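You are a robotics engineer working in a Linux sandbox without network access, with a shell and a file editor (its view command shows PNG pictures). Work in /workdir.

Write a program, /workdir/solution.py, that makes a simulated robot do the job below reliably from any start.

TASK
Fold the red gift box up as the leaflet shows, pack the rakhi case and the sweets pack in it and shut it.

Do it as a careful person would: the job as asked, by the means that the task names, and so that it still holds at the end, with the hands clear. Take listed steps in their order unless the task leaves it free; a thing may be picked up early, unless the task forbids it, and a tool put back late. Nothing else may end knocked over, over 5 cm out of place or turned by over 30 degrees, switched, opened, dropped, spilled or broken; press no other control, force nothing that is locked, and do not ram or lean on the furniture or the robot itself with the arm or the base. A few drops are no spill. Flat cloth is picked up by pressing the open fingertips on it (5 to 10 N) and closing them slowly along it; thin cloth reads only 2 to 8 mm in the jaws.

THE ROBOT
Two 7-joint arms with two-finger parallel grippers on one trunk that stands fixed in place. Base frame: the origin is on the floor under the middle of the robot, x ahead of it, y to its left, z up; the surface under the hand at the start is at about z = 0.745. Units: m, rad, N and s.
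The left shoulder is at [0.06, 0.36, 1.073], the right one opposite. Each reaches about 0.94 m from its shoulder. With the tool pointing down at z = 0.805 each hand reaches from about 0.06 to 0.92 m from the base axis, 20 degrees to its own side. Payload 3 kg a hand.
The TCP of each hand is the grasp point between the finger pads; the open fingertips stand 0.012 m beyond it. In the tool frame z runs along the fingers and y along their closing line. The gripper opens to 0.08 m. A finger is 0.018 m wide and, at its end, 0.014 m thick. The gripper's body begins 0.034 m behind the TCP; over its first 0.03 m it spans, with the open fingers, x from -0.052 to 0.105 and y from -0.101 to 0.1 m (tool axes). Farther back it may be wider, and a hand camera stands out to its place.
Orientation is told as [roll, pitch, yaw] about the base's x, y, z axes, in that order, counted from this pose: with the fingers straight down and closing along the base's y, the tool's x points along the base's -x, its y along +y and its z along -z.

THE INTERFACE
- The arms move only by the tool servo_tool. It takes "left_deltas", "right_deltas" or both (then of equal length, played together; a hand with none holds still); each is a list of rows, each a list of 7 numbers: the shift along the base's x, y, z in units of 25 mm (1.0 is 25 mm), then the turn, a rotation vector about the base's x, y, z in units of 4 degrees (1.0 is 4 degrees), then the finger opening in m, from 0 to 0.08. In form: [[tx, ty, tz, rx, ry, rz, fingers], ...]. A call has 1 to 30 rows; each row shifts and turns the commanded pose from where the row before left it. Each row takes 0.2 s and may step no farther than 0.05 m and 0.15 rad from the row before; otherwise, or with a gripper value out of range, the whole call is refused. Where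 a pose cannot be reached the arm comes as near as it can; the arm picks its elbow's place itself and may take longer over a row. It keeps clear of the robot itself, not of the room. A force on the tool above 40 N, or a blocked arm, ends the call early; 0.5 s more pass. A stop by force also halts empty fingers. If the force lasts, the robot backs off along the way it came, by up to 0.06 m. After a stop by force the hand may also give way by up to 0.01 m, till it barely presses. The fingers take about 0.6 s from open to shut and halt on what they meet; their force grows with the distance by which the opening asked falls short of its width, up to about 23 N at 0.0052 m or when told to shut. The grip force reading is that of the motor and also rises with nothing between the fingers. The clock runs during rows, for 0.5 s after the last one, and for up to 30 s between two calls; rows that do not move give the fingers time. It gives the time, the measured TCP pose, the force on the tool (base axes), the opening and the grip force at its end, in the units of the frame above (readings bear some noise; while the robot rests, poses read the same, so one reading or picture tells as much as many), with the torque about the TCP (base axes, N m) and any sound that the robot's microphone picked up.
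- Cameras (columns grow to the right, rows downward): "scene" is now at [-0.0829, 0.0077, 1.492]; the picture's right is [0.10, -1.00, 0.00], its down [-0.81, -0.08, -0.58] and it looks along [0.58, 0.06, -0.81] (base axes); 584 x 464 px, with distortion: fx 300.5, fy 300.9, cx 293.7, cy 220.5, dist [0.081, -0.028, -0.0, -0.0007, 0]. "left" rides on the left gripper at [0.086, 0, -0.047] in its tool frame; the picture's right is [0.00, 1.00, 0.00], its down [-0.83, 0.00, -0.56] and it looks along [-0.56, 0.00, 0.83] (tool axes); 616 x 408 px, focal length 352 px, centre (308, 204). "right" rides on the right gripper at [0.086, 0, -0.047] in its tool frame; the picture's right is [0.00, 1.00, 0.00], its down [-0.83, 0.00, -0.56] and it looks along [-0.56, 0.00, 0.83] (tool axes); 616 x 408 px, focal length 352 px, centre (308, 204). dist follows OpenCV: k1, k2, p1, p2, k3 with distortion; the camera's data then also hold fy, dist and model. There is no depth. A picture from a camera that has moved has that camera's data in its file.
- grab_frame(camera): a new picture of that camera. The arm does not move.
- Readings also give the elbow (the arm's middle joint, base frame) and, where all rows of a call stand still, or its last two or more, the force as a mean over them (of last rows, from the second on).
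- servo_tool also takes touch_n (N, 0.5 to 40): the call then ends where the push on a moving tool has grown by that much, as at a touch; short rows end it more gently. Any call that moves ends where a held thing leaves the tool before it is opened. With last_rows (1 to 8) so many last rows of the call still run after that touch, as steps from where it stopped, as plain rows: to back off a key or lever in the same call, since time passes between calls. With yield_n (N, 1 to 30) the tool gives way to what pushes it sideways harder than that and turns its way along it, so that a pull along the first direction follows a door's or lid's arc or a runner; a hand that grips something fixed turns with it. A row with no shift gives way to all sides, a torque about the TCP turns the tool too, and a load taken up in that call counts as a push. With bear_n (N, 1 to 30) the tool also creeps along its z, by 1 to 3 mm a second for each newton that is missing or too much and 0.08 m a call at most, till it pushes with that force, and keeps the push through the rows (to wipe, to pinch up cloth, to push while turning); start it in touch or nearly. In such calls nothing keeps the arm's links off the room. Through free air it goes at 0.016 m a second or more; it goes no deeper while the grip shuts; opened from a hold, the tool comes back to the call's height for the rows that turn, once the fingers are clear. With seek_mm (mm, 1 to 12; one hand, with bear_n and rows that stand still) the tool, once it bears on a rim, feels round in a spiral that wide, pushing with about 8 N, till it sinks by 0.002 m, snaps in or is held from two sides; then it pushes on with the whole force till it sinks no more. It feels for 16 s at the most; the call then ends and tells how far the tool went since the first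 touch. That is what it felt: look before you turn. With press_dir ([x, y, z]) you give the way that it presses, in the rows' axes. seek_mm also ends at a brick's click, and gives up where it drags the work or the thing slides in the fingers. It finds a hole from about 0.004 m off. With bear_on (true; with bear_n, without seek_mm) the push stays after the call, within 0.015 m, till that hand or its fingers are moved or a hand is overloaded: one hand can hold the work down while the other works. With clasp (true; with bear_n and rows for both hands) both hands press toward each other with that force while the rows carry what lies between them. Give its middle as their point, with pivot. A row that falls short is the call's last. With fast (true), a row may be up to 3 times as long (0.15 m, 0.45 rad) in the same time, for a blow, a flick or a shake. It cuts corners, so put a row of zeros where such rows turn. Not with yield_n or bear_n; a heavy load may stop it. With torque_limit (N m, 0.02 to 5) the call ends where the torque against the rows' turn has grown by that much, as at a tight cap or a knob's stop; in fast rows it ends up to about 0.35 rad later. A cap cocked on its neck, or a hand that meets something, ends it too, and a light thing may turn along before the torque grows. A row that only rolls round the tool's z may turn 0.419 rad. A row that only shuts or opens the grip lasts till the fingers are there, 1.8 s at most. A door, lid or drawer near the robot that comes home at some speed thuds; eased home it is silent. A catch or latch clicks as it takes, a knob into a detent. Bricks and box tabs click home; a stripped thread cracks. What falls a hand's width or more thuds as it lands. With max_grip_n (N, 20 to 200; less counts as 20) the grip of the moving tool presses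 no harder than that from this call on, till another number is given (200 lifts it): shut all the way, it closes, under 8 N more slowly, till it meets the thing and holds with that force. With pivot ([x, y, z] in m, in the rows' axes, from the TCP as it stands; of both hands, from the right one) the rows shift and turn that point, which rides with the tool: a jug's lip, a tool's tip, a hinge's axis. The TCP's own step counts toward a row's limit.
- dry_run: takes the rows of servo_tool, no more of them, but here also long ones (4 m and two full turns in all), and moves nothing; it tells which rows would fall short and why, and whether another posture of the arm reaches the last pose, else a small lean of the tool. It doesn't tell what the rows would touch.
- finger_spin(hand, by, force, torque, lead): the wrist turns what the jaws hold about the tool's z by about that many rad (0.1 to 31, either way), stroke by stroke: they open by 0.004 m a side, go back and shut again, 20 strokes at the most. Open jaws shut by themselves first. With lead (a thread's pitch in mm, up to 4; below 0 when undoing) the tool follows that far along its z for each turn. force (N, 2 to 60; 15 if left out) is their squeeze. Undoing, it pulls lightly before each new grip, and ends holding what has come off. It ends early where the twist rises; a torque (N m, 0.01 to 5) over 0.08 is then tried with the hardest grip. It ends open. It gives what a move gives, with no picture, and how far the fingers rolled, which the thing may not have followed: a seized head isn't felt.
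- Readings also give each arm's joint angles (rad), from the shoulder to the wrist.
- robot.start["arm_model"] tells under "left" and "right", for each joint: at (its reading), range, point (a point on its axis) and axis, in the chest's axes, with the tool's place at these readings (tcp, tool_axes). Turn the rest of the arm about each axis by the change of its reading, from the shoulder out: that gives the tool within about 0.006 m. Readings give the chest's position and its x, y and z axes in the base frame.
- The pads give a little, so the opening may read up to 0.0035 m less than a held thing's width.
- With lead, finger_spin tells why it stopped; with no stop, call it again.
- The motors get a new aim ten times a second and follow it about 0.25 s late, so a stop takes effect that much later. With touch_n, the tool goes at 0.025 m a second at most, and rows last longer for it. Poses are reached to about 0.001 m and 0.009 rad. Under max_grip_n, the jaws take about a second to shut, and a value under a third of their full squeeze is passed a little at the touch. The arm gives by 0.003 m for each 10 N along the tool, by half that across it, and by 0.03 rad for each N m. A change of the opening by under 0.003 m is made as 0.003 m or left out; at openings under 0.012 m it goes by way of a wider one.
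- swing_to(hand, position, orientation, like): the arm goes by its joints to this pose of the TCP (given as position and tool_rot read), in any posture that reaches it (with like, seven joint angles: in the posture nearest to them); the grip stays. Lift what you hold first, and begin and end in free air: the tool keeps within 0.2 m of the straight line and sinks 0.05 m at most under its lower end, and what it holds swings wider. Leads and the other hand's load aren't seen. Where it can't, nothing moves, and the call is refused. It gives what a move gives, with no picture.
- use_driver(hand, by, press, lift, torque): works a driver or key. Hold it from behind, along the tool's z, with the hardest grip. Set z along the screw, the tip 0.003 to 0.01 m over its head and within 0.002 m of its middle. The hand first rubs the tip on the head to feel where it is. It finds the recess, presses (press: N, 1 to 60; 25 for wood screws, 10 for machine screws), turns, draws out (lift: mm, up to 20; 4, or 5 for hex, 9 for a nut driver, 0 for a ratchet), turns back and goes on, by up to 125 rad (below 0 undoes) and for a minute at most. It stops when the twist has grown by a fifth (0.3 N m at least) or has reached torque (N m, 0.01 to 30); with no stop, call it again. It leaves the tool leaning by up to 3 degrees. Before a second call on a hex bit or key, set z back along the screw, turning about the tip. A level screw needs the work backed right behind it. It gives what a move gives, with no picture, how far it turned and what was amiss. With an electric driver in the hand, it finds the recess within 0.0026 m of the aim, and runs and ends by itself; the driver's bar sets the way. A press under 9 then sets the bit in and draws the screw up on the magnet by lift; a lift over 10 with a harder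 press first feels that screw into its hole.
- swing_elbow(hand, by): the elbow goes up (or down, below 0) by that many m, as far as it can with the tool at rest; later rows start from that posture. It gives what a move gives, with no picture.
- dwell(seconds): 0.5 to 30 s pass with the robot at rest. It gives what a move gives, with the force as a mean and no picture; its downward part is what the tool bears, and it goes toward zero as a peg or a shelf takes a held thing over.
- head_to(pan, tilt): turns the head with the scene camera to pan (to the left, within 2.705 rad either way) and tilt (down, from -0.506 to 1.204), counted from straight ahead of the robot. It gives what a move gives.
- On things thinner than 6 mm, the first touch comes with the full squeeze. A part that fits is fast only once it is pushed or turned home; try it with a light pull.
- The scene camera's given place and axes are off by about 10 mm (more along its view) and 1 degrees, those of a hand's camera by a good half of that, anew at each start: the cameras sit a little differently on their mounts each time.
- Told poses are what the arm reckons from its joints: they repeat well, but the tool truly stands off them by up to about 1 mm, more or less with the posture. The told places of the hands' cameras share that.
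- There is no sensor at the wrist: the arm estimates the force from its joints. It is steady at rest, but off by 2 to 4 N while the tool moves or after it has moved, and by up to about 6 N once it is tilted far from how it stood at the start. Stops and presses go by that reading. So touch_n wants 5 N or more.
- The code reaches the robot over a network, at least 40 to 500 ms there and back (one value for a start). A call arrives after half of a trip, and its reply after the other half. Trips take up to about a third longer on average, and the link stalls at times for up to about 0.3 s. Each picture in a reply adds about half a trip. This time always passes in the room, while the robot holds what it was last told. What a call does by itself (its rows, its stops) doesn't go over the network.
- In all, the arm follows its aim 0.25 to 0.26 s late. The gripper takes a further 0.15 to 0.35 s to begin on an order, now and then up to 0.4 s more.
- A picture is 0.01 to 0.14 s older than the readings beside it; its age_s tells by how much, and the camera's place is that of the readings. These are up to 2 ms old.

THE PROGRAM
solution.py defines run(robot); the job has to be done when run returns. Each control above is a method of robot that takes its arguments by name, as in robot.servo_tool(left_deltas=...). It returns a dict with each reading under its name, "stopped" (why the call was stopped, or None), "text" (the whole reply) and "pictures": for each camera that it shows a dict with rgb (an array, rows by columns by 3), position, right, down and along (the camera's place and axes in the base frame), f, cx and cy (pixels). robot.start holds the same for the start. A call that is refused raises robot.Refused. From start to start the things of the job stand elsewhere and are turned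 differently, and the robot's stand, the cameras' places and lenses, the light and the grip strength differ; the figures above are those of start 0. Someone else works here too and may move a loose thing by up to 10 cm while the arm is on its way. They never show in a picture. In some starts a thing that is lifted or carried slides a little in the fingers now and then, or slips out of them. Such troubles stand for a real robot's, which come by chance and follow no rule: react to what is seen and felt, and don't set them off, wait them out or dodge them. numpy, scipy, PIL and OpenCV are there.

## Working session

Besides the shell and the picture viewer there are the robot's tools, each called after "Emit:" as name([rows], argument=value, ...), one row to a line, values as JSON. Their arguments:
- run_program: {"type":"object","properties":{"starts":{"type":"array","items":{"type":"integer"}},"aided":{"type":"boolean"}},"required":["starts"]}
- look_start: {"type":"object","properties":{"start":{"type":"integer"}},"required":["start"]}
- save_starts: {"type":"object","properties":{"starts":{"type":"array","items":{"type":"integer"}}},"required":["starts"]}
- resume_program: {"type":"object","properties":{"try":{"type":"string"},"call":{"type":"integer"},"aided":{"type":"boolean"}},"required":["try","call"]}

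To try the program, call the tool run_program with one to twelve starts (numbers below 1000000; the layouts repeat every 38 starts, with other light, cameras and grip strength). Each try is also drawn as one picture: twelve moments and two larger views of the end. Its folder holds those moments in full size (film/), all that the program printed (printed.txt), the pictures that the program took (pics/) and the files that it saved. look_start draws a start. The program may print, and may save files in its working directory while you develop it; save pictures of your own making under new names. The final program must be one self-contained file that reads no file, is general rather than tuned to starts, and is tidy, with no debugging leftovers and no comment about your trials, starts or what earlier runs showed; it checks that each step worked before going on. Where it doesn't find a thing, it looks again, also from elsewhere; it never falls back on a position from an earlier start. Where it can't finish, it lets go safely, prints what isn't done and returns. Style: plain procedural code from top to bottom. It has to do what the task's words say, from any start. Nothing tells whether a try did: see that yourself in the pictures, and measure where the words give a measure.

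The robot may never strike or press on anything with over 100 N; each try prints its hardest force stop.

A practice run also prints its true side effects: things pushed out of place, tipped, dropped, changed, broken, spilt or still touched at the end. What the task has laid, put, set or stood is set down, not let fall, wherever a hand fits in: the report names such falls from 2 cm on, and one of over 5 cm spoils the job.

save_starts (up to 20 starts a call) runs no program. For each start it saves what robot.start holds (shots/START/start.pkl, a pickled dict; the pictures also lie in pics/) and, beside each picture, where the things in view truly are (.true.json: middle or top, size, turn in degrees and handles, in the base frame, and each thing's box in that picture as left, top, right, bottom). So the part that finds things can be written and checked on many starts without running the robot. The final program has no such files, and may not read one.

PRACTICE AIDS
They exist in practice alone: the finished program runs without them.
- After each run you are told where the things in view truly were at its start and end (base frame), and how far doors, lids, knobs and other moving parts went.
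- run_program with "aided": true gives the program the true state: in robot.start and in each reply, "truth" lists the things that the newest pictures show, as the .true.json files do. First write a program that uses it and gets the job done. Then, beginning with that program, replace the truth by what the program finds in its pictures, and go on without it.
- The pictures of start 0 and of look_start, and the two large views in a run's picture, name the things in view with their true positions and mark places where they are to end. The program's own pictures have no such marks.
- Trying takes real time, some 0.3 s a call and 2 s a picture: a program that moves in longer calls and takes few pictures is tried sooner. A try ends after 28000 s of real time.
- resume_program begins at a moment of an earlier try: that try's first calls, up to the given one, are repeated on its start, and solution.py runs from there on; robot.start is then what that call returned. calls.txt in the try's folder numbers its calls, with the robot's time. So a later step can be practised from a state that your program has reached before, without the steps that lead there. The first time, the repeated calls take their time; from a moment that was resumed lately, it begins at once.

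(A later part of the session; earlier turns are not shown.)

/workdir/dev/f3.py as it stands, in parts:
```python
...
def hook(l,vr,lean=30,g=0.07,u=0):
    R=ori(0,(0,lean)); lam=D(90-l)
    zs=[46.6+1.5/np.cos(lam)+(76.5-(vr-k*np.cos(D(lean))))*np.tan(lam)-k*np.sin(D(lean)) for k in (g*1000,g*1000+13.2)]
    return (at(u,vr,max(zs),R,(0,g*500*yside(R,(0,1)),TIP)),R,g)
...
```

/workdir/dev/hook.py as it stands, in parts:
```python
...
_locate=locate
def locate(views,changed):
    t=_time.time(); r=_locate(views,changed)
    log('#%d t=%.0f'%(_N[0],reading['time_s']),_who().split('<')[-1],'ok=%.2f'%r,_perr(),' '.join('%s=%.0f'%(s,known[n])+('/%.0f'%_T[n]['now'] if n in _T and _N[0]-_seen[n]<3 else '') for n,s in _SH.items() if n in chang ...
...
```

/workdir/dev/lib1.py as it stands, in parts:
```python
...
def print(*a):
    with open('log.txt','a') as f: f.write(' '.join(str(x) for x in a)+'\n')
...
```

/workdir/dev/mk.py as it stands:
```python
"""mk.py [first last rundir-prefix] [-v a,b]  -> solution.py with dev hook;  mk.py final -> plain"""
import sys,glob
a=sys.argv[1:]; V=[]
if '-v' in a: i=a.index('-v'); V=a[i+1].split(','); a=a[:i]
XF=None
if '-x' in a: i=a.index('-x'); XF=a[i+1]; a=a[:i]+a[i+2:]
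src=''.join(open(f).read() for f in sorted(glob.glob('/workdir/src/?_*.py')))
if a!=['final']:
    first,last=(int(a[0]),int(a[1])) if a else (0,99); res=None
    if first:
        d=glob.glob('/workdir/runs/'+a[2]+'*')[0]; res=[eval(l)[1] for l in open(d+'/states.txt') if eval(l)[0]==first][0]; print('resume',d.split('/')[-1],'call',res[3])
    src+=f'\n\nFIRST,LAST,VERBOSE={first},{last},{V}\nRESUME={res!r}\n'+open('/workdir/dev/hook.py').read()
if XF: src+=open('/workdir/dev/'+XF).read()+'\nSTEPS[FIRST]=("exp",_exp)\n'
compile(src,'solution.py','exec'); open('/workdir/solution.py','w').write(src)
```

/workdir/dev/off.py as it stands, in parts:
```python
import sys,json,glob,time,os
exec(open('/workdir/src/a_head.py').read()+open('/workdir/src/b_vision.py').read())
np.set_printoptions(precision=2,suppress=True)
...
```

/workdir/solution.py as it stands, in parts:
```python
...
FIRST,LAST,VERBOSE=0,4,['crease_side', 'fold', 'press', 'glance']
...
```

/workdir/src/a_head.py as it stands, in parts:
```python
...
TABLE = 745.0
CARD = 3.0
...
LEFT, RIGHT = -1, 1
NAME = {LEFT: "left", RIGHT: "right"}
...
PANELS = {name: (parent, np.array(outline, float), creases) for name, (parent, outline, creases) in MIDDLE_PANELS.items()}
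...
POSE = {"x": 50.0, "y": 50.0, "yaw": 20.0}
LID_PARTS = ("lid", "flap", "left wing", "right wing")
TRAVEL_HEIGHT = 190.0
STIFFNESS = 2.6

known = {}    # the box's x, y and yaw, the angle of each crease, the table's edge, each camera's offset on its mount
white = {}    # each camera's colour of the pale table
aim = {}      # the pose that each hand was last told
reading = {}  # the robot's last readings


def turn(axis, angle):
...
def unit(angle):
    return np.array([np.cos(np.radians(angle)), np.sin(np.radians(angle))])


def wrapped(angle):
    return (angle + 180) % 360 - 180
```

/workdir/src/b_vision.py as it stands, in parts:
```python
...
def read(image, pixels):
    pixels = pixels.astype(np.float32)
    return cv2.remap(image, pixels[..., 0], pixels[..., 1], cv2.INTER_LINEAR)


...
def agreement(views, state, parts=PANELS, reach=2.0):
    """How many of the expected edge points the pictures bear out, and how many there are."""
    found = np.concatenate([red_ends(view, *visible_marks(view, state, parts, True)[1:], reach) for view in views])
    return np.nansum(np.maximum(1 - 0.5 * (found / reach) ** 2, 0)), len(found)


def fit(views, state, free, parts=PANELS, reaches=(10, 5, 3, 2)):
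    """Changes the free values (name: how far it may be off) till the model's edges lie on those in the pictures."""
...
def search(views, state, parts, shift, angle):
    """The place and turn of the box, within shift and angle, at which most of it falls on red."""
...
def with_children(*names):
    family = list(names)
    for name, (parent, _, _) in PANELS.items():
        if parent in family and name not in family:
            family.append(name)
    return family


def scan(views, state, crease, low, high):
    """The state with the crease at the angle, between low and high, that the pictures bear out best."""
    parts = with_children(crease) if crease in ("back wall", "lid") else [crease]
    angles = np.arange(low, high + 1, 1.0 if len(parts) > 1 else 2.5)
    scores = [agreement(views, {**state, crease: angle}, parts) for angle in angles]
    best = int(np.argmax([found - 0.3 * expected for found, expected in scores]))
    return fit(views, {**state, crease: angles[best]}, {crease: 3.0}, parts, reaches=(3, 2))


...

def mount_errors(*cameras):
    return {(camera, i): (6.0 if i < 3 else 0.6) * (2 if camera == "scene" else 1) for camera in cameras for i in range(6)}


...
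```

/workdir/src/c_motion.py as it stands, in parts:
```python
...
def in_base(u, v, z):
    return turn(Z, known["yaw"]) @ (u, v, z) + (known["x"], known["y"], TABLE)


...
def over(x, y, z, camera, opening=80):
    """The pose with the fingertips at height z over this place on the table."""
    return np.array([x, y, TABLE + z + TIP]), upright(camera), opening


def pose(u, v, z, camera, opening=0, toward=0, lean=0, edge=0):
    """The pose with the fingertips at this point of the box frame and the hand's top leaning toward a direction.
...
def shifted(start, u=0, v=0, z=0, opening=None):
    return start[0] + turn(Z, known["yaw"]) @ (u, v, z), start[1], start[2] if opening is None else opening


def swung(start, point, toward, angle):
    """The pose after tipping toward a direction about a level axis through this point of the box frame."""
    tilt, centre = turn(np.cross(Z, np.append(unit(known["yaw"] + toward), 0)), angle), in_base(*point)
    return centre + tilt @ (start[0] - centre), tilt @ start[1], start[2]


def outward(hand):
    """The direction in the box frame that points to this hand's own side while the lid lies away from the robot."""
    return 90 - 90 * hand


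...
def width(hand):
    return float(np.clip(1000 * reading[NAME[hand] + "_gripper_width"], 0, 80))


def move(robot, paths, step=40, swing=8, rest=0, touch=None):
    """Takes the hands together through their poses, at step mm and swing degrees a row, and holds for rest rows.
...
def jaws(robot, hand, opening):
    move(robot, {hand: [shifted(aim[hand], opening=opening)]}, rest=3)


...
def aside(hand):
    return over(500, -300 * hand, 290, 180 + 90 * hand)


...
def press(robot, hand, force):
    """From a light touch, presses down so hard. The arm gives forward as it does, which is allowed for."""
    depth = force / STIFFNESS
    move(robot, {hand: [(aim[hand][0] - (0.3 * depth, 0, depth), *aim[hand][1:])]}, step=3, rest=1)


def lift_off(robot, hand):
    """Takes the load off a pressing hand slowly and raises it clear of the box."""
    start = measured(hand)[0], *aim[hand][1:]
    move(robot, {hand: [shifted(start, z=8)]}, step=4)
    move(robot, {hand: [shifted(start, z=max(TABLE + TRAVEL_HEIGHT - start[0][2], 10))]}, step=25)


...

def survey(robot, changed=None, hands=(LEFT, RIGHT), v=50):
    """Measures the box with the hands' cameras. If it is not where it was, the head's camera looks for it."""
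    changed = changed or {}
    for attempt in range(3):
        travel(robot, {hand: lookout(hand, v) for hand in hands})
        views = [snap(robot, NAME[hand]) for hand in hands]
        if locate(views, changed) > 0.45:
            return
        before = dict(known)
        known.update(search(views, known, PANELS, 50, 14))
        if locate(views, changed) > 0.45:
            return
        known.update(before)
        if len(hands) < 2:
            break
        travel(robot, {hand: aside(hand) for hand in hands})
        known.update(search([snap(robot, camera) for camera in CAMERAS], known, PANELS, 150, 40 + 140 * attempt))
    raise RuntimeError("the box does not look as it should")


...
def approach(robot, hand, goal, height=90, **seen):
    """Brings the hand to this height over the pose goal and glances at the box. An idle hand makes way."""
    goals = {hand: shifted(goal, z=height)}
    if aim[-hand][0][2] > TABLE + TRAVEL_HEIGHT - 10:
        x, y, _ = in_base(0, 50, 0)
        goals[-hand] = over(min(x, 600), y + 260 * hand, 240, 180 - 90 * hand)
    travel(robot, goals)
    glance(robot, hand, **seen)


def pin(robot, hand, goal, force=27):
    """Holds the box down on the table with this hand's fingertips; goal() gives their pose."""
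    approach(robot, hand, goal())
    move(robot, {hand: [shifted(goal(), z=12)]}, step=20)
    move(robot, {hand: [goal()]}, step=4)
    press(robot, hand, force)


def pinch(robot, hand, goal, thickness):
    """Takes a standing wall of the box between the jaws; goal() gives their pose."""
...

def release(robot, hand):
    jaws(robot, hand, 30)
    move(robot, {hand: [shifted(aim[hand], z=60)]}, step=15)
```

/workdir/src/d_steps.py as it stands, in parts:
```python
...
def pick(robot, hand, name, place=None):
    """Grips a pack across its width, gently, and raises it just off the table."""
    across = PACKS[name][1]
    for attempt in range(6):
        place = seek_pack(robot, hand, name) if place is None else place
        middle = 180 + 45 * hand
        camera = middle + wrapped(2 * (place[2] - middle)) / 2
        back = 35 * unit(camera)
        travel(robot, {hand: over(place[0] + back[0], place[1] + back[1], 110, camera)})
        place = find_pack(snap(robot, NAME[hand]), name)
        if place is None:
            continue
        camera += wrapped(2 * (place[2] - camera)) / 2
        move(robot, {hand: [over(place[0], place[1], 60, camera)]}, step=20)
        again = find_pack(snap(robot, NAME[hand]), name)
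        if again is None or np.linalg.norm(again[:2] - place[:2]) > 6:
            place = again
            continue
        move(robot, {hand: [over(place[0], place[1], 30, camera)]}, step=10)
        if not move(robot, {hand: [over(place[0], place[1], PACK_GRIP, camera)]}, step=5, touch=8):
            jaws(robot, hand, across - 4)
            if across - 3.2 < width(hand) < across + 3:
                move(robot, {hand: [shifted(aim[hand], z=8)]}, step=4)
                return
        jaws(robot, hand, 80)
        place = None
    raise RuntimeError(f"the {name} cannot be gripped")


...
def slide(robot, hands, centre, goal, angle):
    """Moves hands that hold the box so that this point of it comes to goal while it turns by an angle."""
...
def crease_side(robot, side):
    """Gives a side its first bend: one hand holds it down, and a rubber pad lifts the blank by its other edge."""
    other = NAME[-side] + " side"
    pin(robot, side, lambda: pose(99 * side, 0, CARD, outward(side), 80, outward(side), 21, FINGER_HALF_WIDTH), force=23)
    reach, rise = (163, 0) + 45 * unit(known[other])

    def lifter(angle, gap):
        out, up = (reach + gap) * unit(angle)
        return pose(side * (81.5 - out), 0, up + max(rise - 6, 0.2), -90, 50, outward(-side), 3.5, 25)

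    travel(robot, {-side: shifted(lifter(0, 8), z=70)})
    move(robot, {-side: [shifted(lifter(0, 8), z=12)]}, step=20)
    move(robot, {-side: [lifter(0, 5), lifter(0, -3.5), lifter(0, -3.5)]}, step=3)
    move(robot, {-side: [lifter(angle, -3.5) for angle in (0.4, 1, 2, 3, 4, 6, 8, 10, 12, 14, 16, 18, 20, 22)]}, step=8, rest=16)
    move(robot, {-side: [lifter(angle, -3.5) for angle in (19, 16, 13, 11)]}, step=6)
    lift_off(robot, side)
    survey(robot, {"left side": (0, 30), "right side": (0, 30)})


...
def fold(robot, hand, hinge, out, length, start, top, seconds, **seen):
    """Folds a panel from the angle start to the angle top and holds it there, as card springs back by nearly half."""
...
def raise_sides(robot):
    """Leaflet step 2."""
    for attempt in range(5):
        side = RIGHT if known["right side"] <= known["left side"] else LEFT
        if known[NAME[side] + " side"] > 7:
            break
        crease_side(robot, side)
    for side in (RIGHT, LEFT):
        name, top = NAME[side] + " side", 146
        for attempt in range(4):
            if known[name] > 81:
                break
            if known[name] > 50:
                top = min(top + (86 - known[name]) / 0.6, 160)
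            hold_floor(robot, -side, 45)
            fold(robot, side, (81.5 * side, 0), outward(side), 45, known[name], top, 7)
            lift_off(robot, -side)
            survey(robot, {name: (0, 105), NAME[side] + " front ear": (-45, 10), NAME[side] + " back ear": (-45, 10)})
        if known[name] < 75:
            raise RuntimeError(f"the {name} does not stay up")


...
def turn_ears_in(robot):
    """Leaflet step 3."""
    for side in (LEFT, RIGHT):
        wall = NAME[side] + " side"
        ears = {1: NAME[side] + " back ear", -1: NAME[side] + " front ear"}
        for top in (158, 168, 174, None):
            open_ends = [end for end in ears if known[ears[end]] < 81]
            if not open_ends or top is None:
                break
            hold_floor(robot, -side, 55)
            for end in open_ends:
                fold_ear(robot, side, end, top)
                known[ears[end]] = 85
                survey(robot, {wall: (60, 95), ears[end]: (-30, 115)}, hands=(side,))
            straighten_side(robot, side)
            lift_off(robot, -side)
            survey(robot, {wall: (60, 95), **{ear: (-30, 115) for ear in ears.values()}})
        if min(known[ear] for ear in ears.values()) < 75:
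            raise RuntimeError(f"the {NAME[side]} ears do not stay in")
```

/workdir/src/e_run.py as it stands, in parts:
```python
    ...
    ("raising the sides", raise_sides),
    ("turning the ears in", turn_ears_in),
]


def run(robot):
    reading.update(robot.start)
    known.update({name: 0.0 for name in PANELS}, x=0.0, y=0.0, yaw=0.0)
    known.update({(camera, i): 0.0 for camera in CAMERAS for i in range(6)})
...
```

```bash
cd /workdir && python3 - <<'E'
p='src/b_vision.py'; s=open(p).read()
a=s.index('def scan('); b=s.index('def mount_errors')
s=s[:a]+'''def span(crease, low, high):
    """The shapes to try for a crease that stands somewhere between two angles."""
    return [{crease: angle} for angle in np.arange(low, high + 1, 1.0 if crease in ("back wall", "lid") else 2.5)]


def scan(views, state, shapes):
    """The state with that one of the shapes, refined, which the pictures bear out best."""
    creases = list(shapes[0])
    parts = creases if "side" in creases[0] else with_children(*creases)
    scores = [agreement(views, {**state, **shape}, parts) for shape in shapes]
    best = shapes[int(np.argmax([found - 0.3 * expected for found, expected in scores]))]
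    return fit(views, {**state, **best}, dict.fromkeys(creases, 3.0), parts, reaches=(3, 2))


def locate(views, changed):
    """Updates the box's pose and angles; changed lists the shapes to try for each part that has been worked.

    Returns the share of the expected edges that are seen."""
    unsure = with_children(*(crease for shapes in changed for crease in shapes[0]))
    state = fit(views, known, POSE, [name for name in PANELS if name not in unsure], reaches=(14, 7, 3))
    for shapes in changed:
        state = scan(views, state, shapes)
    bent = {name: 1.5 for name in PANELS if state[name] != 0}
    state = fit(views, state, {**POSE, **bent}, reaches=(3, 2))
    found, expected = agreement(views, state)
    if found > max(0.45 * expected, 40):
        known.update(state)
    return found / max(expected, 90)


'''+s[b:]
open(p,'w').write(s)

p='src/c_motion.py'; s=open(p).read()
s=s.replace('''def survey(robot, changed=None, hands=(LEFT, RIGHT), v=50):''','''def survey(robot, *changed, hands=(LEFT, RIGHT), v=50):''').replace('''    changed = changed or {}
''','')
s=s.replace('''    if aim[-hand][0][2] > TABLE + TRAVEL_HEIGHT - 10:
        x, y, _ = in_base(0, 50, 0)
        goals[-hand] = over(min(x, 600), y + 260 * hand, 240, 180 - 90 * hand)
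''','''    if aim[-hand][0][2] > TABLE + TRAVEL_HEIGHT - 10:
        goals[-hand] = aside(-hand)
''')
s=s.replace('''def release(robot, hand):
    jaws(robot, hand, 30)
    move(robot, {hand: [shifted(aim[hand], z=60)]}, step=15)
''','''def release(robot, hand):
    jaws(robot, hand, width(hand) + 16)
    move(robot, {hand: [shifted(aim[hand], z=60)]}, step=15)


def tip_box(robot, hand, hinge, toward, top):
    """Tips the gripped box about a crease whose panel stays on the table, which bends that crease, and sets it
    down again. If the other hand holds the panel, it leaves as the crease goes slack."""
    start = aim[hand]

    def arc(first, last):
        return [swung(start, hinge, toward, angle) for angle in np.linspace(first, last, int(abs(last - first) / 4) + 2)[1:]]

    move(robot, {hand: arc(0, top)}, step=15, rest=12)
    move(robot, {hand: arc(top, 0.6 * top)}, step=15)
    if aim[-hand][0][2] < TABLE + 50:
        lift_off(robot, -hand)
    move(robot, {hand: arc(0.6 * top, 0)}, step=15, rest=2)
''')
open(p,'w').write(s)

p='src/d_steps.py'; s=open(p).read()
s=s.replace('''        back = 35 * unit(camera)
''','''        back = (35, 90, -15)[attempt % 3] * unit(camera)
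''').replace("over(place[0], place[1], 60, camera)]}, step=20)","over(place[0], place[1], (60, 100)[attempt % 2], camera)]}, step=20)")
s=s.replace('''survey(robot, {"left side": (0, 30), "right side": (0, 30)})''','''survey(robot, span("left side", 0, 30), span("right side", 0, 30))''')
s=s.replace('''survey(robot, {name: (0, 105), NAME[side] + " front ear": (-45, 10), NAME[side] + " back ear": (-45, 10)})''','''survey(robot, span(name, 0, 105), *(span(NAME[side] + ear, -45, 10) for ear in (" front ear", " back ear")))''')
s=s.replace('''survey(robot, {wall: (60, 95), ears[end]: (-30, 115)}, hands=(side,))''','''survey(robot, span(wall, 60, 95), span(ears[end], -30, 115), hands=(side,))''')
s=s.replace('''survey(robot, {wall: (60, 95), **{ear: (-30, 115) for ear in ears.values()}})''','''survey(robot, span(wall, 60, 95), *(span(ear, -30, 115) for ear in ears.values()))''')
s=s.rstrip()+'''


def front_shapes():
    """The shapes to try for the three panels of the front: locked, or sprung open by more or less."""
    angles = [(90, 90)] + [(wall, top) for wall in range(0, 81, 5) for top in range(0, 71, 10) if top <= wall + 20]
    return [{"front wall": wall, "wall top": top, "inner wall": top} for wall, top in angles]


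def crease_front(robot):
    """Gives the front its first bend: it is held down while the tray is tipped toward it by a back ear."""
    pin(robot, LEFT, lambda: pose(-60, -138, CARD, 180, 33))
    pinch(robot, RIGHT, lambda: pose(55, 74, 22, 0, 30), CARD)
    tip_box(robot, RIGHT, (0, -76.5, CARD / 2), -90, 35)
    release(robot, RIGHT)
    survey(robot, front_shapes(), v=0)


def roll_front(robot):
    """Leaflet steps 4 to 6. One finger raises the front wall and rolls the rest over its top; the jaws then close
    on both walls, and the other hand presses the tabs into their slots."""
    for attempt in range(6):
        if known["front wall"] > 84:
            return
        if known["front wall"] < 10:
            crease_front(robot)
            continue
        pin(robot, LEFT, lambda: pose(-50, 85, CARD, 180, 80))
        approach(robot, RIGHT, pose(47, -190, 8, 0, 40, -90, 5, -33.2))
        path = [pose(47, v, z, 0, 40, -90, lean, -33.2) for v, z, lean in FRONT_ROLL]
        move(robot, {RIGHT: path[:1]}, step=20)
        move(robot, {RIGHT: path[1:]}, step=5)
        for v, z, opening in FRONT_SQUEEZE:
            move(robot, {RIGHT: [pose(47, v, z, 0, opening)]}, step=4, rest=2)
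        lift_off(robot, LEFT)
        top = pose(-50, -72, 50, 180)
        move(robot, {LEFT: [shifted(top, z=80), shifted(top, z=12)]}, step=20)
        move(robot, {LEFT: [top]}, step=4)
        press(robot, LEFT, 15)
        jaws(robot, RIGHT, 0)
        jaws(robot, RIGHT, 14)
        press(robot, LEFT, 12)
        release(robot, RIGHT)
        lift_off(robot, LEFT)
        survey(robot, front_shapes(), v=0)
    raise RuntimeError("the front wall does not lock")


# ---------------------------------------------------------------- folding the lid

def hold_front(robot, hand, u=45, z=26):
    pinch(robot, hand, lambda: pose(u * hand, -73.2, z, outward(hand), 32), 9.7)


def face_lid(robot, yaw):
    """Slides the box, which the right hand holds, to where it is worked with its lid away (-90) or to the right (-180)."""
    place = (max(known["edge"] + 90, 400), 0) if yaw == -90 else (max(known["edge"] + 125, 440), 60)
    slide(robot, (RIGHT,), (0, 0), np.array(place), wrapped(yaw - known["yaw"]))


def lid_shapes():
    return span("back wall", 0, 60), span("lid", -5, 15)


def place_box(robot, yaw, raise_lid=False):
    """Turns the box to this yaw. With raise_lid it is first tipped onto its back wall, after which the lid stands open."""
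    hold_front(robot, RIGHT, 40, 9 if raise_lid else 26)
    if raise_lid:
        face_lid(robot, -180)
        tip_box(robot, RIGHT, (0, 76.5, CARD / 2), 90, 88)
    face_lid(robot, yaw)
    release(robot, RIGHT)
    survey(robot, *lid_shapes(), v=100)


def crease_lid(robot):
    """Gives the wings and the flap their first bends: each is held down while the tray is tipped toward it."""
    place_box(robot, -90)
    for name, hand, spot, hinge, toward, top in (
            ("right wing", RIGHT, (89, 205, CARD, 0, 40), (83, 0, 0), 0, 40),
            ("flap", RIGHT, (40, 277, CARD, 90, 30), (0, 264.8, CARD / 2), 90, 30),
            ("left wing", LEFT, (-89, 205, CARD, 180, 40), (-83, 0, 0), 180, 40)):
        for attempt in range(3):
            if known[name] > 9:
                break
            hold_front(robot, -hand, 60, 20)
            pin(robot, hand, lambda: pose(*spot), force=22)
            tip_box(robot, -hand, hinge, toward, top + 4 * attempt)
            release(robot, -hand)
            survey(robot, span(name, 0, 35), v=150)
        if known[name] < 7:
            raise RuntimeError(f"the {name} takes no bend")


def raise_back(robot):
    """Leaflet step 7."""
    for attempt in range(3):
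        place_box(robot, -90, raise_lid=True)
        if known["back wall"] > 25:
            return
    raise RuntimeError("the back wall does not rise")


def pin_lid(robot, hand, u, v, camera):
    """Presses the open lid down on the table."""
    slope = known["back wall"] + known["lid"]
    approach(robot, hand, pose(u, v, CARD, camera, 60), 150)
    path = [pose(u, 76.5 + (v - 76.5) * unit(angle)[0], CARD + (v - 40) * unit(angle)[1], camera, 60)
            for angle in np.linspace(slope + 10, 0, 12)]
    move(robot, {hand: path[:1]}, step=20)
    move(robot, {hand: path[1:]}, step=6)
    press(robot, hand, 26)


def fold_on_lid(robot, name, hand, spot, hinge, out, least, wanted, top):
    """Folds a wing or the flap, farther each time, till it stays at least so far up. The other hand holds the lid."""
    for attempt in range(4):
        if known[name] >= least:
            return
        if known[name] > 0.4 * top:
            top = min(top + (wanted - known[name]) / 0.55, 178)
        pin_lid(robot, -hand, *spot)
        fold(robot, hand, hinge, out, 36.5, known[name], top, 7, parts=LID_PARTS, state={"back wall": 0, "lid": 0})
        move(robot, {-hand: [shifted(aim[-hand], z=12)]}, step=3)
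        move(robot, {-hand: [shifted(aim[-hand], v=-20, z=100)]}, step=8)
        survey(robot, *lid_shapes(), span(name, 0, 115), v=150)
    if known[name] < least - 4:
        raise RuntimeError(f"the {name} does not stay up")


def fold_wings(robot):
    """Leaflet step 8, the wings."""
    for side in (RIGHT, LEFT):
        fold_on_lid(robot, NAME[side] + " wing", side, (-35 * side, 200, outward(-side)), (77 * side, 205), outward(side), 89, 94, 164)


def fold_flap(robot):
    """Leaflet step 8, the flap. It is left short of square, so that it springs against the front wall and holds the lid."""
    place_box(robot, -180)
    fold_on_lid(robot, "flap", RIGHT, (0, 160, -90), (0, 264.8), 90, 52, 62, 110)
    place_box(robot, -90, raise_lid=True)
'''
open(p,'w').write(s)

p='src/a_head.py'; s=open(p).read()
s=s.replace('''STIFFNESS = 2.6
''','''STIFFNESS = 2.6

# Rolling the front: v and z of the finger's leading edge, and the hand's lean; then v, z and opening of the jaws.
FRONT_ROLL = ((-190, 25, 5), (-184, 7, 5), (-175, 8, 5), (-163, 14, 7), (-155, 26, 9), (-145, 40, 12), (-130, 55, 15),
              (-112, 68, 15), (-95, 78, 15), (-75, 81, 12), (-60, 82, 9), (-44, 71, 3), (-33, 53, 0), (-33, 44, 0),
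              (-35, 38, 0), (-38, 32, 0), (-41, 26, 0))
FRONT_SQUEEZE = ((-71, 8, 40), (-68, 7, 34), (-66, 7, 28), (-68, 7, 22), (-71, 7, 16), (-73, 7, 12))
''')
open(p,'w').write(s)

p='src/e_run.py'; s=open(p).read()
s=s.replace('''    ("turning the ears in", turn_ears_in),
''','''    ("turning the ears in", turn_ears_in),
    ("rolling the front wall", roll_front),
    ("creasing the lid", crease_lid),
    ("raising the back wall", raise_back),
    ("folding the wings", fold_wings),
    ("folding the flap", fold_flap),
''')
open(p,'w').write(s)

p='dev/hook.py'; s=open(p).read()
s=s.replace("t=_time.time(); r=_locate(views,changed)","t=_time.time(); r=_locate(views,changed); changed=[c for x in changed for c in x[0]]")
open(p,'w').write(s)
E
python3 dev/mk.py 1 99 057 -v crease_side,fold,press,glance; python3 - <<'E'
import re
s=open('/workdir/solution.py').read()
print(re.search(r'FIRST,LAST,VERBOSE=.*',s).group())
E
```

```text
resume 057_start28 call 30
FIRST,LAST,VERBOSE=1,99,['crease_side', 'fold', 'press', 'glance']
```

```bash
cd /workdir && cat src/a_head.py src/b_vision.py
```

```text
"""Folds the red gift box as its leaflet shows, packs the rakhi case and the sweets in it and shuts it.

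Lengths are in mm and angles in degrees. The box frame has its origin on the table under the middle of
the box's floor: u to the right as seen from the front wall, v toward the lid, z up.
A pose of a hand is (place of the TCP, tool axes, finger opening), in the base frame.
"""
from contextlib import suppress

import cv2
import numpy as np
from scipy.optimize import least_squares, minimize
from scipy.spatial.transform import Rotation

TABLE = 745.0
CARD = 3.0
TIP = 12.4
FINGER_HALF_WIDTH = 9.0
FINGER_THICKNESS = 13.2
X, Y, Z = np.eye(3)
LEFT, RIGHT = -1, 1
NAME = {LEFT: "left", RIGHT: "right"}
CAMERAS = ("scene", "left", "right")

# The flat blank, panel by panel: parent, outline (anticlockwise, the crease to the parent first) and
# the outline's edges that are creases. The panels of the right half are mirrored to the left.
MIDDLE_PANELS = {
    "floor": (None, [(-81.5, -76.5), (81.5, -76.5), (81.5, 76.5), (-81.5, 76.5)], (0, 1, 2, 3)),
    "front wall": ("floor", [(82.5, -76.5), (-82.5, -76.5), (-82.5, -121.6), (82.5, -121.6)], (0, 2)),
    "wall top": ("front wall", [(78.6, -121.6), (-78.6, -121.6), (-78.6, -128.3), (78.6, -128.3)], (0, 2)),
    "inner wall": ("wall top", [(78.6, -128.3), (-78.6, -128.3), (-75.8, -171.8), (75.8, -171.8)], (0, 2)),
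    "back wall": ("floor", [(-81.3, 76.5), (81.3, 76.5), (81.3, 121.6), (-81.3, 121.6)], (0, 2)),
    "lid": ("back wall", [(-77, 121.6), (77, 121.6), (77, 264.8), (-77, 264.8)], (0, 1, 2, 3)),
    "flap": ("lid", [(-71.9, 264.8), (71.9, 264.8), (60.5, 300.4), (-60.5, 300.4)], (0,)),
}
RIGHT_PANELS = {
    "side": ("floor", [(81.5, 73), (81.5, -73), (126.5, -73), (126.5, 73)], (0, 1, 3)),
    "front ear": ("side", [(124.5, -73), (85, -73), (85, -132.4), (114.6, -132.4), (124.5, -112)], (0,)),
    "back ear": ("side", [(85, 73), (124.5, 73), (124.5, 105), (114.6, 125), (85, 125)], (0,)),
    "tab": ("inner wall", [(63, -171.8), (27, -171.8), (28, -174.7), (62, -174.7)], (0,)),
    "wing": ("lid", [(77, 257.5), (77, 127), (87, 129.8), (100.5, 143), (113.9, 167), (113.9, 243)], (0,)),
}
PANELS = {name: (parent, np.array(outline, float), creases) for name, (parent, outline, creases) in MIDDLE_PANELS.items()}
for part, (parent, outline, creases) in RIGHT_PANELS.items():
    mirrored = [outline[(1 - i) % len(outline)] for i in range(len(outline))]
    PANELS["right " + part] = ("right side" if parent == "side" else parent, np.array(outline, float), creases)
    PANELS["left " + part] = ("left side" if parent == "side" else parent, np.array(mirrored, float) * (-1, 1),
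                              tuple(-i % len(outline) for i in creases))
PACKS = {"rakhi case": (120.0, 42.0, 18.0), "sweets pack": (90.0, 50.0, 18.0)}
OWNER = {"rakhi case": LEFT, "sweets pack": RIGHT}
PACK_GRIP = 6.0
POSE = {"x": 50.0, "y": 50.0, "yaw": 20.0}

LID_PARTS = ("lid", "flap", "left wing", "right wing")
TRAVEL_HEIGHT = 190.0
STIFFNESS = 2.6

# Rolling the front: v and z of the finger's leading edge, and the hand's lean; then v, z and opening of the jaws.
FRONT_ROLL = ((-190, 25, 5), (-184, 7, 5), (-175, 8, 5), (-163, 14, 7), (-155, 26, 9), (-145, 40, 12), (-130, 55, 15),
              (-112, 68, 15), (-95, 78, 15), (-75, 81, 12), (-60, 82, 9), (-44, 71, 3), (-33, 53, 0), (-33, 44, 0),
              (-35, 38, 0), (-38, 32, 0), (-41, 26, 0))
FRONT_SQUEEZE = ((-71, 8, 40), (-68, 7, 34), (-66, 7, 28), (-68, 7, 22), (-71, 7, 16), (-73, 7, 12))

known = {}    # the box's x, y and yaw, the angle of each crease, the table's edge, each camera's offset on its mount
white = {}    # each camera's colour of the pale table
aim = {}      # the pose that each hand was last told
reading = {}  # the robot's last readings


def turn(axis, angle):
    return Rotation.from_rotvec(np.radians(angle) * np.asarray(axis, float)).as_matrix()


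def unit(angle):
    return np.array([np.cos(np.radians(angle)), np.sin(np.radians(angle))])


def wrapped(angle):
    return (angle + 180) % 360 - 180


# ---------------------------------------------------------------- seeing

def make_view(name, picture):
    """A picture with its colours balanced on the pale table, and how red each pixel is."""
    rgb = picture["rgb"].astype(np.float32) + 4
    if name not in white:
        pixels = rgb.reshape(-1, 3)
        pale = pixels[(pixels.min(1) > 0.65 * pixels.max(1)) & (pixels.max(1) > 70) & (pixels.max(1) < 250)]
        white[name] = np.median(pale / pale[:, 1:2], axis=0)
    rgb /= white[name]
    red, green, blue = cv2.split(rgb)
    tint = cv2.GaussianBlur(green - blue, (0, 0), 1.0)
    redness = np.maximum(red - green - 1.3 * np.abs(tint), 0)
    return dict(picture, name=name, rgb=rgb, redness=redness, purity=cv2.GaussianBlur(redness / (red + 6), (0, 0), 0.7),
                place=1000 * np.array(picture["position"]), rows=rgb.shape[0] - (4 if name == "scene" else 80),
                axes=np.column_stack([picture["right"], picture["down"], picture["along"]]))


def snap(robot, name):
    return make_view(name, robot.grab_frame(camera=name)["pictures"][name])


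def camera_pose(view, state):
    offset = np.array([state[view["name"], i] for i in range(6)])
    return view["place"] + view["axes"] @ offset[:3], view["axes"] @ turn(offset[3:], 1)


def project(view, state, points):
    place, axes = camera_pose(view, state)
    local = (points - place) @ axes
    flat = local[..., :2] / np.maximum(local[..., 2:], 1)
    if "dist" in view:
        k1, k2, p1, p2, k3 = view["dist"]
        x, y = np.moveaxis(np.clip(flat, -1.6, 1.6), -1, 0)
        r = x * x + y * y
        radial = 1 + r * (k1 + r * (k2 + r * k3))
        flat = np.stack([x * radial + 2 * p1 * x * y + p2 * (r + 2 * x * x),
                         y * radial + p1 * (r + 2 * y * y) + 2 * p2 * x * y], axis=-1)
    return flat * (view["f"], view.get("fy", view["f"])) + (view["cx"], view["cy"])


def in_view(view, pixels):
    return (pixels > 3).all(-1) & (pixels < (view["rgb"].shape[1] - 4, view["rows"])).all(-1)


def read(image, pixels):
    pixels = pixels.astype(np.float32)
    return cv2.remap(image, pixels[..., 0], pixels[..., 1], cv2.INTER_LINEAR)


def outline_marks():
    """Points along the rims of both faces of all panels: panel, place, direction, way out, face, is it a cut edge."""
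    marks = []
    for index, (parent, outline, creases) in enumerate(PANELS.values()):
        for edge, (start, end) in enumerate(zip(outline, np.roll(outline, -1, axis=0))):
            length = np.linalg.norm(end - start)
            along = (end - start) / length
            count = max(1, int(length / 6))
            for distance in (np.arange(count) + 0.5) * length / count:
                for face in (-1, 1):
                    marks.append((index, (*(start + along * distance), CARD / 2 * (1 + face)), (*along, 0),
                                  (along[1], -along[0], 0), (0, 0, face), edge not in creases))
    return [np.array(column) for column in zip(*marks)]


MARK_PANEL, MARK_PLACE, MARK_ALONG, MARK_OUT, MARK_FACE, MARK_CUT = outline_marks()


def panel_frames(state):
    """The turn and the shift that take each panel from the flat blank to its place in the base frame."""
    frames = {}
    for name, (parent, outline, _) in PANELS.items():
        if parent is None:
            frames[name] = turn(Z, state["yaw"]), np.array([state["x"], state["y"], TABLE])
            continue
        crease = np.append(outline[1] - outline[0], 0)
        hinge = np.append(outline[0], CARD / 2)
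        fold = turn(crease / np.linalg.norm(crease), state[name])
        axes, shift = frames[parent]
        frames[name] = axes @ fold, shift + axes @ (hinge - fold @ hinge)
    return np.array([axes for axes, _ in frames.values()]), np.array([shift for _, shift in frames.values()])


def placed(frames, marks, vectors=None):
    """Marks, or vectors that belong to them, in the base frame."""
    panel = MARK_PANEL[marks]
    turned = np.einsum("nij,nj->ni", frames[0][panel], (MARK_PLACE if vectors is None else vectors)[marks])
    return turned + frames[1][panel] if vectors is None else turned


def first_hit(frames, eye, points):
    """Where the rays from the eye through the points first meet the card, as a share of the way to each point."""
    nearest = np.full(len(points), np.inf)
    for (_, outline, _), axes, shift in zip(PANELS.values(), *frames):
        start, rays = (eye - shift) @ axes, (points - eye) @ axes
        share = ((CARD if start[2] > CARD / 2 else 0) - start[2]) / (rays[:, 2] + 1e-9)
        edges = np.roll(outline, -1, axis=0) - outline
        offsets = (start[:2] + share[:, None] * rays[:, :2])[:, None] - outline
        inside = (edges[:, 0] * offsets[..., 1] - edges[:, 1] * offsets[..., 0] > -1e-6).all(1)
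        nearest = np.where(inside & (share > 0), np.minimum(nearest, share), nearest)
    return nearest


def visible_marks(view, state, parts, stripes):
    """The marks at which red has to end in this view, their pixels, and the way out of the red there.

    Red ends at the box's silhouette and, with stripes, also where a brown cut edge faces the camera."""
    frames = panel_frames(state)
    eye = camera_pose(view, state)[0]
    marks = np.flatnonzero(np.isin(MARK_PANEL, [list(PANELS).index(name) for name in parts]))
    points = placed(frames, marks)
    sight = (eye - points) / np.linalg.norm(eye - points, axis=1, keepdims=True)
    marks = marks[((placed(frames, marks, MARK_FACE) * sight).sum(1) > 0.1) & in_view(view, project(view, state, points))]
    points, out = placed(frames, marks), placed(frames, marks, MARK_OUT)
    distance = np.linalg.norm(eye - points, axis=1)
    sight = (eye - points) / distance[:, None]
    across = np.cross(sight, placed(frames, marks, MARK_ALONG))
    across *= np.sign((across * out).sum(1, keepdims=True)) / np.linalg.norm(across, axis=1, keepdims=True)
    pixel_size = distance / view["f"]
    beside = points + across * (2 + 2 * pixel_size)[:, None]
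    behind = first_hit(frames, eye, beside)
    stripe = stripes & MARK_CUT[marks] & (CARD * (out * sight).sum(1) > 1.6 * pixel_size) & (behind > 1 + 3 / distance)
    keep = (first_hit(frames, eye, points) > 1 - 1 / distance) & (np.isinf(behind) | stripe)
    pixels = project(view, state, points[keep])
    along = project(view, state, (points + placed(frames, marks, MARK_ALONG))[keep]) - pixels
    normal = along[:, ::-1] * (1, -1) / np.linalg.norm(along, axis=1, keepdims=True)
    normal *= np.sign((normal * (project(view, state, beside[keep]) - pixels)).sum(1, keepdims=True))
    return marks[keep], pixels, normal


def red_ends(view, pixels, normal, reach):
    """How far out along each normal the red ends, within reach pixels (nan where it does not)."""
    if len(pixels) == 0:
        return np.zeros(0)
    steps = np.arange(-reach - 2.5, reach + 2.6, 0.5)
    line = pixels[:, None] + steps[:, None] * normal[:, None]
    redness, purity = read(view["redness"], line), read(view["purity"], line)
    drop = redness[:, 2:-6] + redness[:, 3:-5] - redness[:, 5:-3] - redness[:, 6:-2]
    real = (purity[:, :-8] > 0.3) & (np.minimum(purity[:, 8:], purity[:, 6:-2]) < 0.62 * purity[:, :-8])
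    real &= in_view(view, line[:, 4:-4])
    peak = (real & (drop > 0))[:, 1:-1] & (drop[:, 1:-1] >= drop[:, :-2]) & (drop[:, 1:-1] > drop[:, 2:])
    steps = steps[5:-5]
    best = np.argmax(peak * drop[:, 1:-1] / (1 + (steps / reach) ** 2), axis=1)
    rows = np.arange(len(pixels))
    before, top, after = (drop[rows, best + i] for i in range(3))
    found = steps[best] + 0.25 * (before - after) / np.minimum(before - 2 * top + after, -1e-3)
    return np.where(peak[rows, best], found, np.nan)


def agreement(views, state, parts=PANELS, reach=2.0):
    """How many of the expected edge points the pictures bear out, and how many there are."""
    found = np.concatenate([red_ends(view, *visible_marks(view, state, parts, True)[1:], reach) for view in views])
    return np.nansum(np.maximum(1 - 0.5 * (found / reach) ** 2, 0)), len(found)


def fit(views, state, free, parts=PANELS, reaches=(10, 5, 3, 2)):
    """Changes the free values (name: how far it may be off) till the model's edges lie on those in the pictures."""
    start, spread = np.array([state[key] for key in free]), np.array(list(free.values()))

    def with_change(change):
        return {**state, **dict(zip(free, start + change * spread))}

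    def misses(change, matches, scale):
        trial = with_change(change)
        frames = panel_frames(trial)
        miss = np.concatenate([((project(view, trial, placed(frames, marks)) - target) * normal).sum(1)
                               for view, marks, target, normal in matches])
        return np.concatenate([0.5 * miss / np.sqrt(np.sqrt(1 + (miss / scale) ** 2)), change])

    change = np.zeros(len(free))
    for reach in reaches:
        matches = []
        for view in views:
            marks, pixels, normal = visible_marks(view, with_change(change), parts, reach <= 3)
            found = red_ends(view, pixels, normal, reach)
            ok = np.isfinite(found)
            matches.append((view, marks[ok], pixels[ok] + found[ok, None] * normal[ok], normal[ok]))
        change = least_squares(misses, change, args=(matches, reach / 5), diff_step=None, max_nfev=8).x
    return with_change(change)


def search(views, state, parts, shift, angle):
    """The place and turn of the box, within shift and angle, at which most of it falls on red."""
    frames = panel_frames({**state, "x": 0, "y": 0, "yaw": 0})
    marks = np.flatnonzero(np.isin(MARK_PANEL, [list(PANELS).index(name) for name in parts]))[::7]
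    points = placed(frames, marks) - 3 * placed(frames, marks, MARK_OUT)
    while shift > 8:
        blur = [cv2.GaussianBlur((view["purity"] > 0.3).astype(np.float32), (0, 0), shift / (60 if view["name"] == "scene" else 25) + 0.5)
                for view in views]
        steps = np.linspace(-shift, shift, 25)
        grid = np.stack(np.meshgrid(state["x"] + steps, state["y"] + steps, [0]), axis=-1).reshape(-1, 1, 3)
        best = -1, None
        for yaw in state["yaw"] + np.linspace(-angle, angle, 31 if angle > 60 else 11):
            score = sum(read(red, project(view, state, grid + points @ turn(Z, yaw).T)).mean(1) for view, red in zip(views, blur))
            if score.max() > best[0]:
                best = score.max(), {"x": grid[score.argmax(), 0, 0], "y": grid[score.argmax(), 0, 1], "yaw": wrapped(yaw)}
        state = {**state, **best[1]}
        shift, angle = shift / 7, min(angle / 3, 14)
    return state


def with_children(*names):
    family = list(names)
    for name, (parent, _, _) in PANELS.items():
        if parent in family and name not in family:
            family.append(name)
    return family


def span(crease, low, high):
    """The shapes to try for a crease that stands somewhere between two angles."""
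    return [{crease: angle} for angle in np.arange(low, high + 1, 1.0 if crease in ("back wall", "lid") else 2.5)]


def scan(views, state, shapes):
    """The state with that one of the shapes, refined, which the pictures bear out best."""
    creases = list(shapes[0])
    parts = creases if "side" in creases[0] else with_children(*creases)
    scores = [agreement(views, {**state, **shape}, parts) for shape in shapes]
    best = shapes[int(np.argmax([found - 0.3 * expected for found, expected in scores]))]
    return fit(views, {**state, **best}, dict.fromkeys(creases, 3.0), parts, reaches=(3, 2))


def locate(views, changed):
    """Updates the box's pose and angles; changed lists the shapes to try for each part that has been worked.

    Returns the share of the expected edges that are seen."""
    unsure = with_children(*(crease for shapes in changed for crease in shapes[0]))
    state = fit(views, known, POSE, [name for name in PANELS if name not in unsure], reaches=(14, 7, 3))
    for shapes in changed:
        state = scan(views, state, shapes)
    bent = {name: 1.5 for name in PANELS if state[name] != 0}
    state = fit(views, state, {**POSE, **bent}, reaches=(3, 2))
    found, expected = agreement(views, state)
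    if found > max(0.45 * expected, 40):
        known.update(state)
    return found / max(expected, 90)


def mount_errors(*cameras):
    return {(camera, i): (6.0 if i < 3 else 0.6) * (2 if camera == "scene" else 1) for camera in cameras for i in range(6)}


def find_blank(view):
    """The flat blank's rough pose in the head's picture, or None. Its ends look much alike, so both are tried."""
    first = search([view], {**known, "x": 520.0, "y": 0.0, "yaw": 0.0}, PANELS, 320, 180)
    lid_end = 126 * unit(first["yaw"] + 90)
    second = {**first, "x": first["x"] + lid_end[0], "y": first["y"] + lid_end[1], "yaw": wrapped(first["yaw"] + 180)}
    fits = [fit([view], search([view], state, PANELS, 50, 14), {**POSE, **mount_errors("scene")}, reaches=(6, 4, 3, 2))
            for state in (first, second)]
    scores = [agreement([view], state, reach=1.5) for state in fits]
    best = int(scores[1][0] > scores[0][0])
    return fits[best] if scores[best][0] > max(0.6 * scores[best][1], 80) else None


def find_table_edge(view):
    """The x of the table's near edge: the farthest sharp line that runs across in front of the robot."""
    xs, ys = np.arange(150, 470, 2.0), np.arange(-380, 380, 8.0)
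    shade = np.log(view["rgb"][..., 1])
    strength = np.zeros(len(xs) - 3)
    for slope in np.linspace(-0.06, 0.06, 25):
        points = np.stack(np.broadcast_arrays(xs[:, None] + slope * ys, ys, TABLE), axis=-1)
        strip = read(shade, project(view, known, points))
        strength = np.maximum(strength, np.percentile(np.abs(strip[3:] - strip[:-3]), 40, axis=1))
    lines = np.flatnonzero(strength > 0.07)
    if len(lines) == 0:
        return None
    near = max(lines[-1] - 4, 0)
    return xs[near + np.argmax(strength[near:])] + 3


def on_plane(view, pixels, height):
    """Where the rays through these pixels meet the level plane at this height over the table."""
    flat = (np.array(pixels, float) - (view["cx"], view["cy"])) / (view["f"], view.get("fy", view["f"]))
    if "dist" in view:
        flat = cv2.undistortPoints(flat[:, None], np.eye(3), np.array(view["dist"]))[:, 0]
    place, axes = camera_pose(view, known)
    rays = np.column_stack([flat, np.ones(len(flat))]) @ axes.T
    return place + rays * (TABLE + height - place[2]) / rays[:, 2:]


def find_pack(view, name, base=0.0):
    """x, y and the direction of the long side of a pack that lies flat at this height, or None."""
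    red, green, blue = cv2.split(np.log(cv2.GaussianBlur(view["rgb"], (0, 0), 0.6)))
    tint = np.minimum((blue - green) / 0.27, (red - green) / 0.15) if name == "rakhi case" else \
        np.minimum((green - red) / 0.25, (green - blue) / 0.1)
    glare = green > np.percentile(green, 50) - 0.35
    colour = cv2.morphologyEx(((tint > 1) | (glare & (tint > 0.35))).astype(np.uint8), cv2.MORPH_CLOSE, np.ones((5, 5), np.uint8))
    blobs = cv2.findContours(colour, cv2.RETR_EXTERNAL, cv2.CHAIN_APPROX_SIMPLE)[0]
    length, width, height = PACKS[name]
    corners = np.array([(a * length / 2, b * width / 2, c) for a in (-1, 1) for b in (-1, 1) for c in (0, height)])

    def misfit(pose, seen):
        pixels = project(view, known, corners @ turn(Z, pose[2]).T + (pose[0], pose[1], TABLE + base))
        hull = cv2.convexHull(pixels.astype(np.float32))
        common = cv2.intersectConvexConvex(hull, seen)[0]
        return 1 - common / (cv2.contourArea(hull) + cv2.contourArea(seen) - common)

    for blob in sorted(blobs, key=cv2.contourArea, reverse=True)[:3]:
        if cv2.contourArea(blob) < 40:
            break
        cells = (blob.reshape(-1, 1, 2) + 0.5 * np.array([(1, 0), (-1, 0), (0, 1), (0, -1)])).reshape(-1, 2)
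        seen = cv2.convexHull(cells.astype(np.float32))
        middle = cv2.minAreaRect(on_plane(view, seen[:, 0], base + height / 2)[:, :2].astype(np.float32))[0]
        guess = np.array(min(((*middle, angle) for angle in range(0, 180, 6)), key=lambda pose: misfit(pose, seen)))
        best = minimize(misfit, guess, args=(seen,), method="Nelder-Mead",
                        options={"initial_simplex": guess + 4 * np.vstack([np.zeros(3), np.eye(3)]), "xatol": 0.05})
        if best.fun < (0.38 if view["name"] == "scene" else 0.2):
            return best.x
    return None
```

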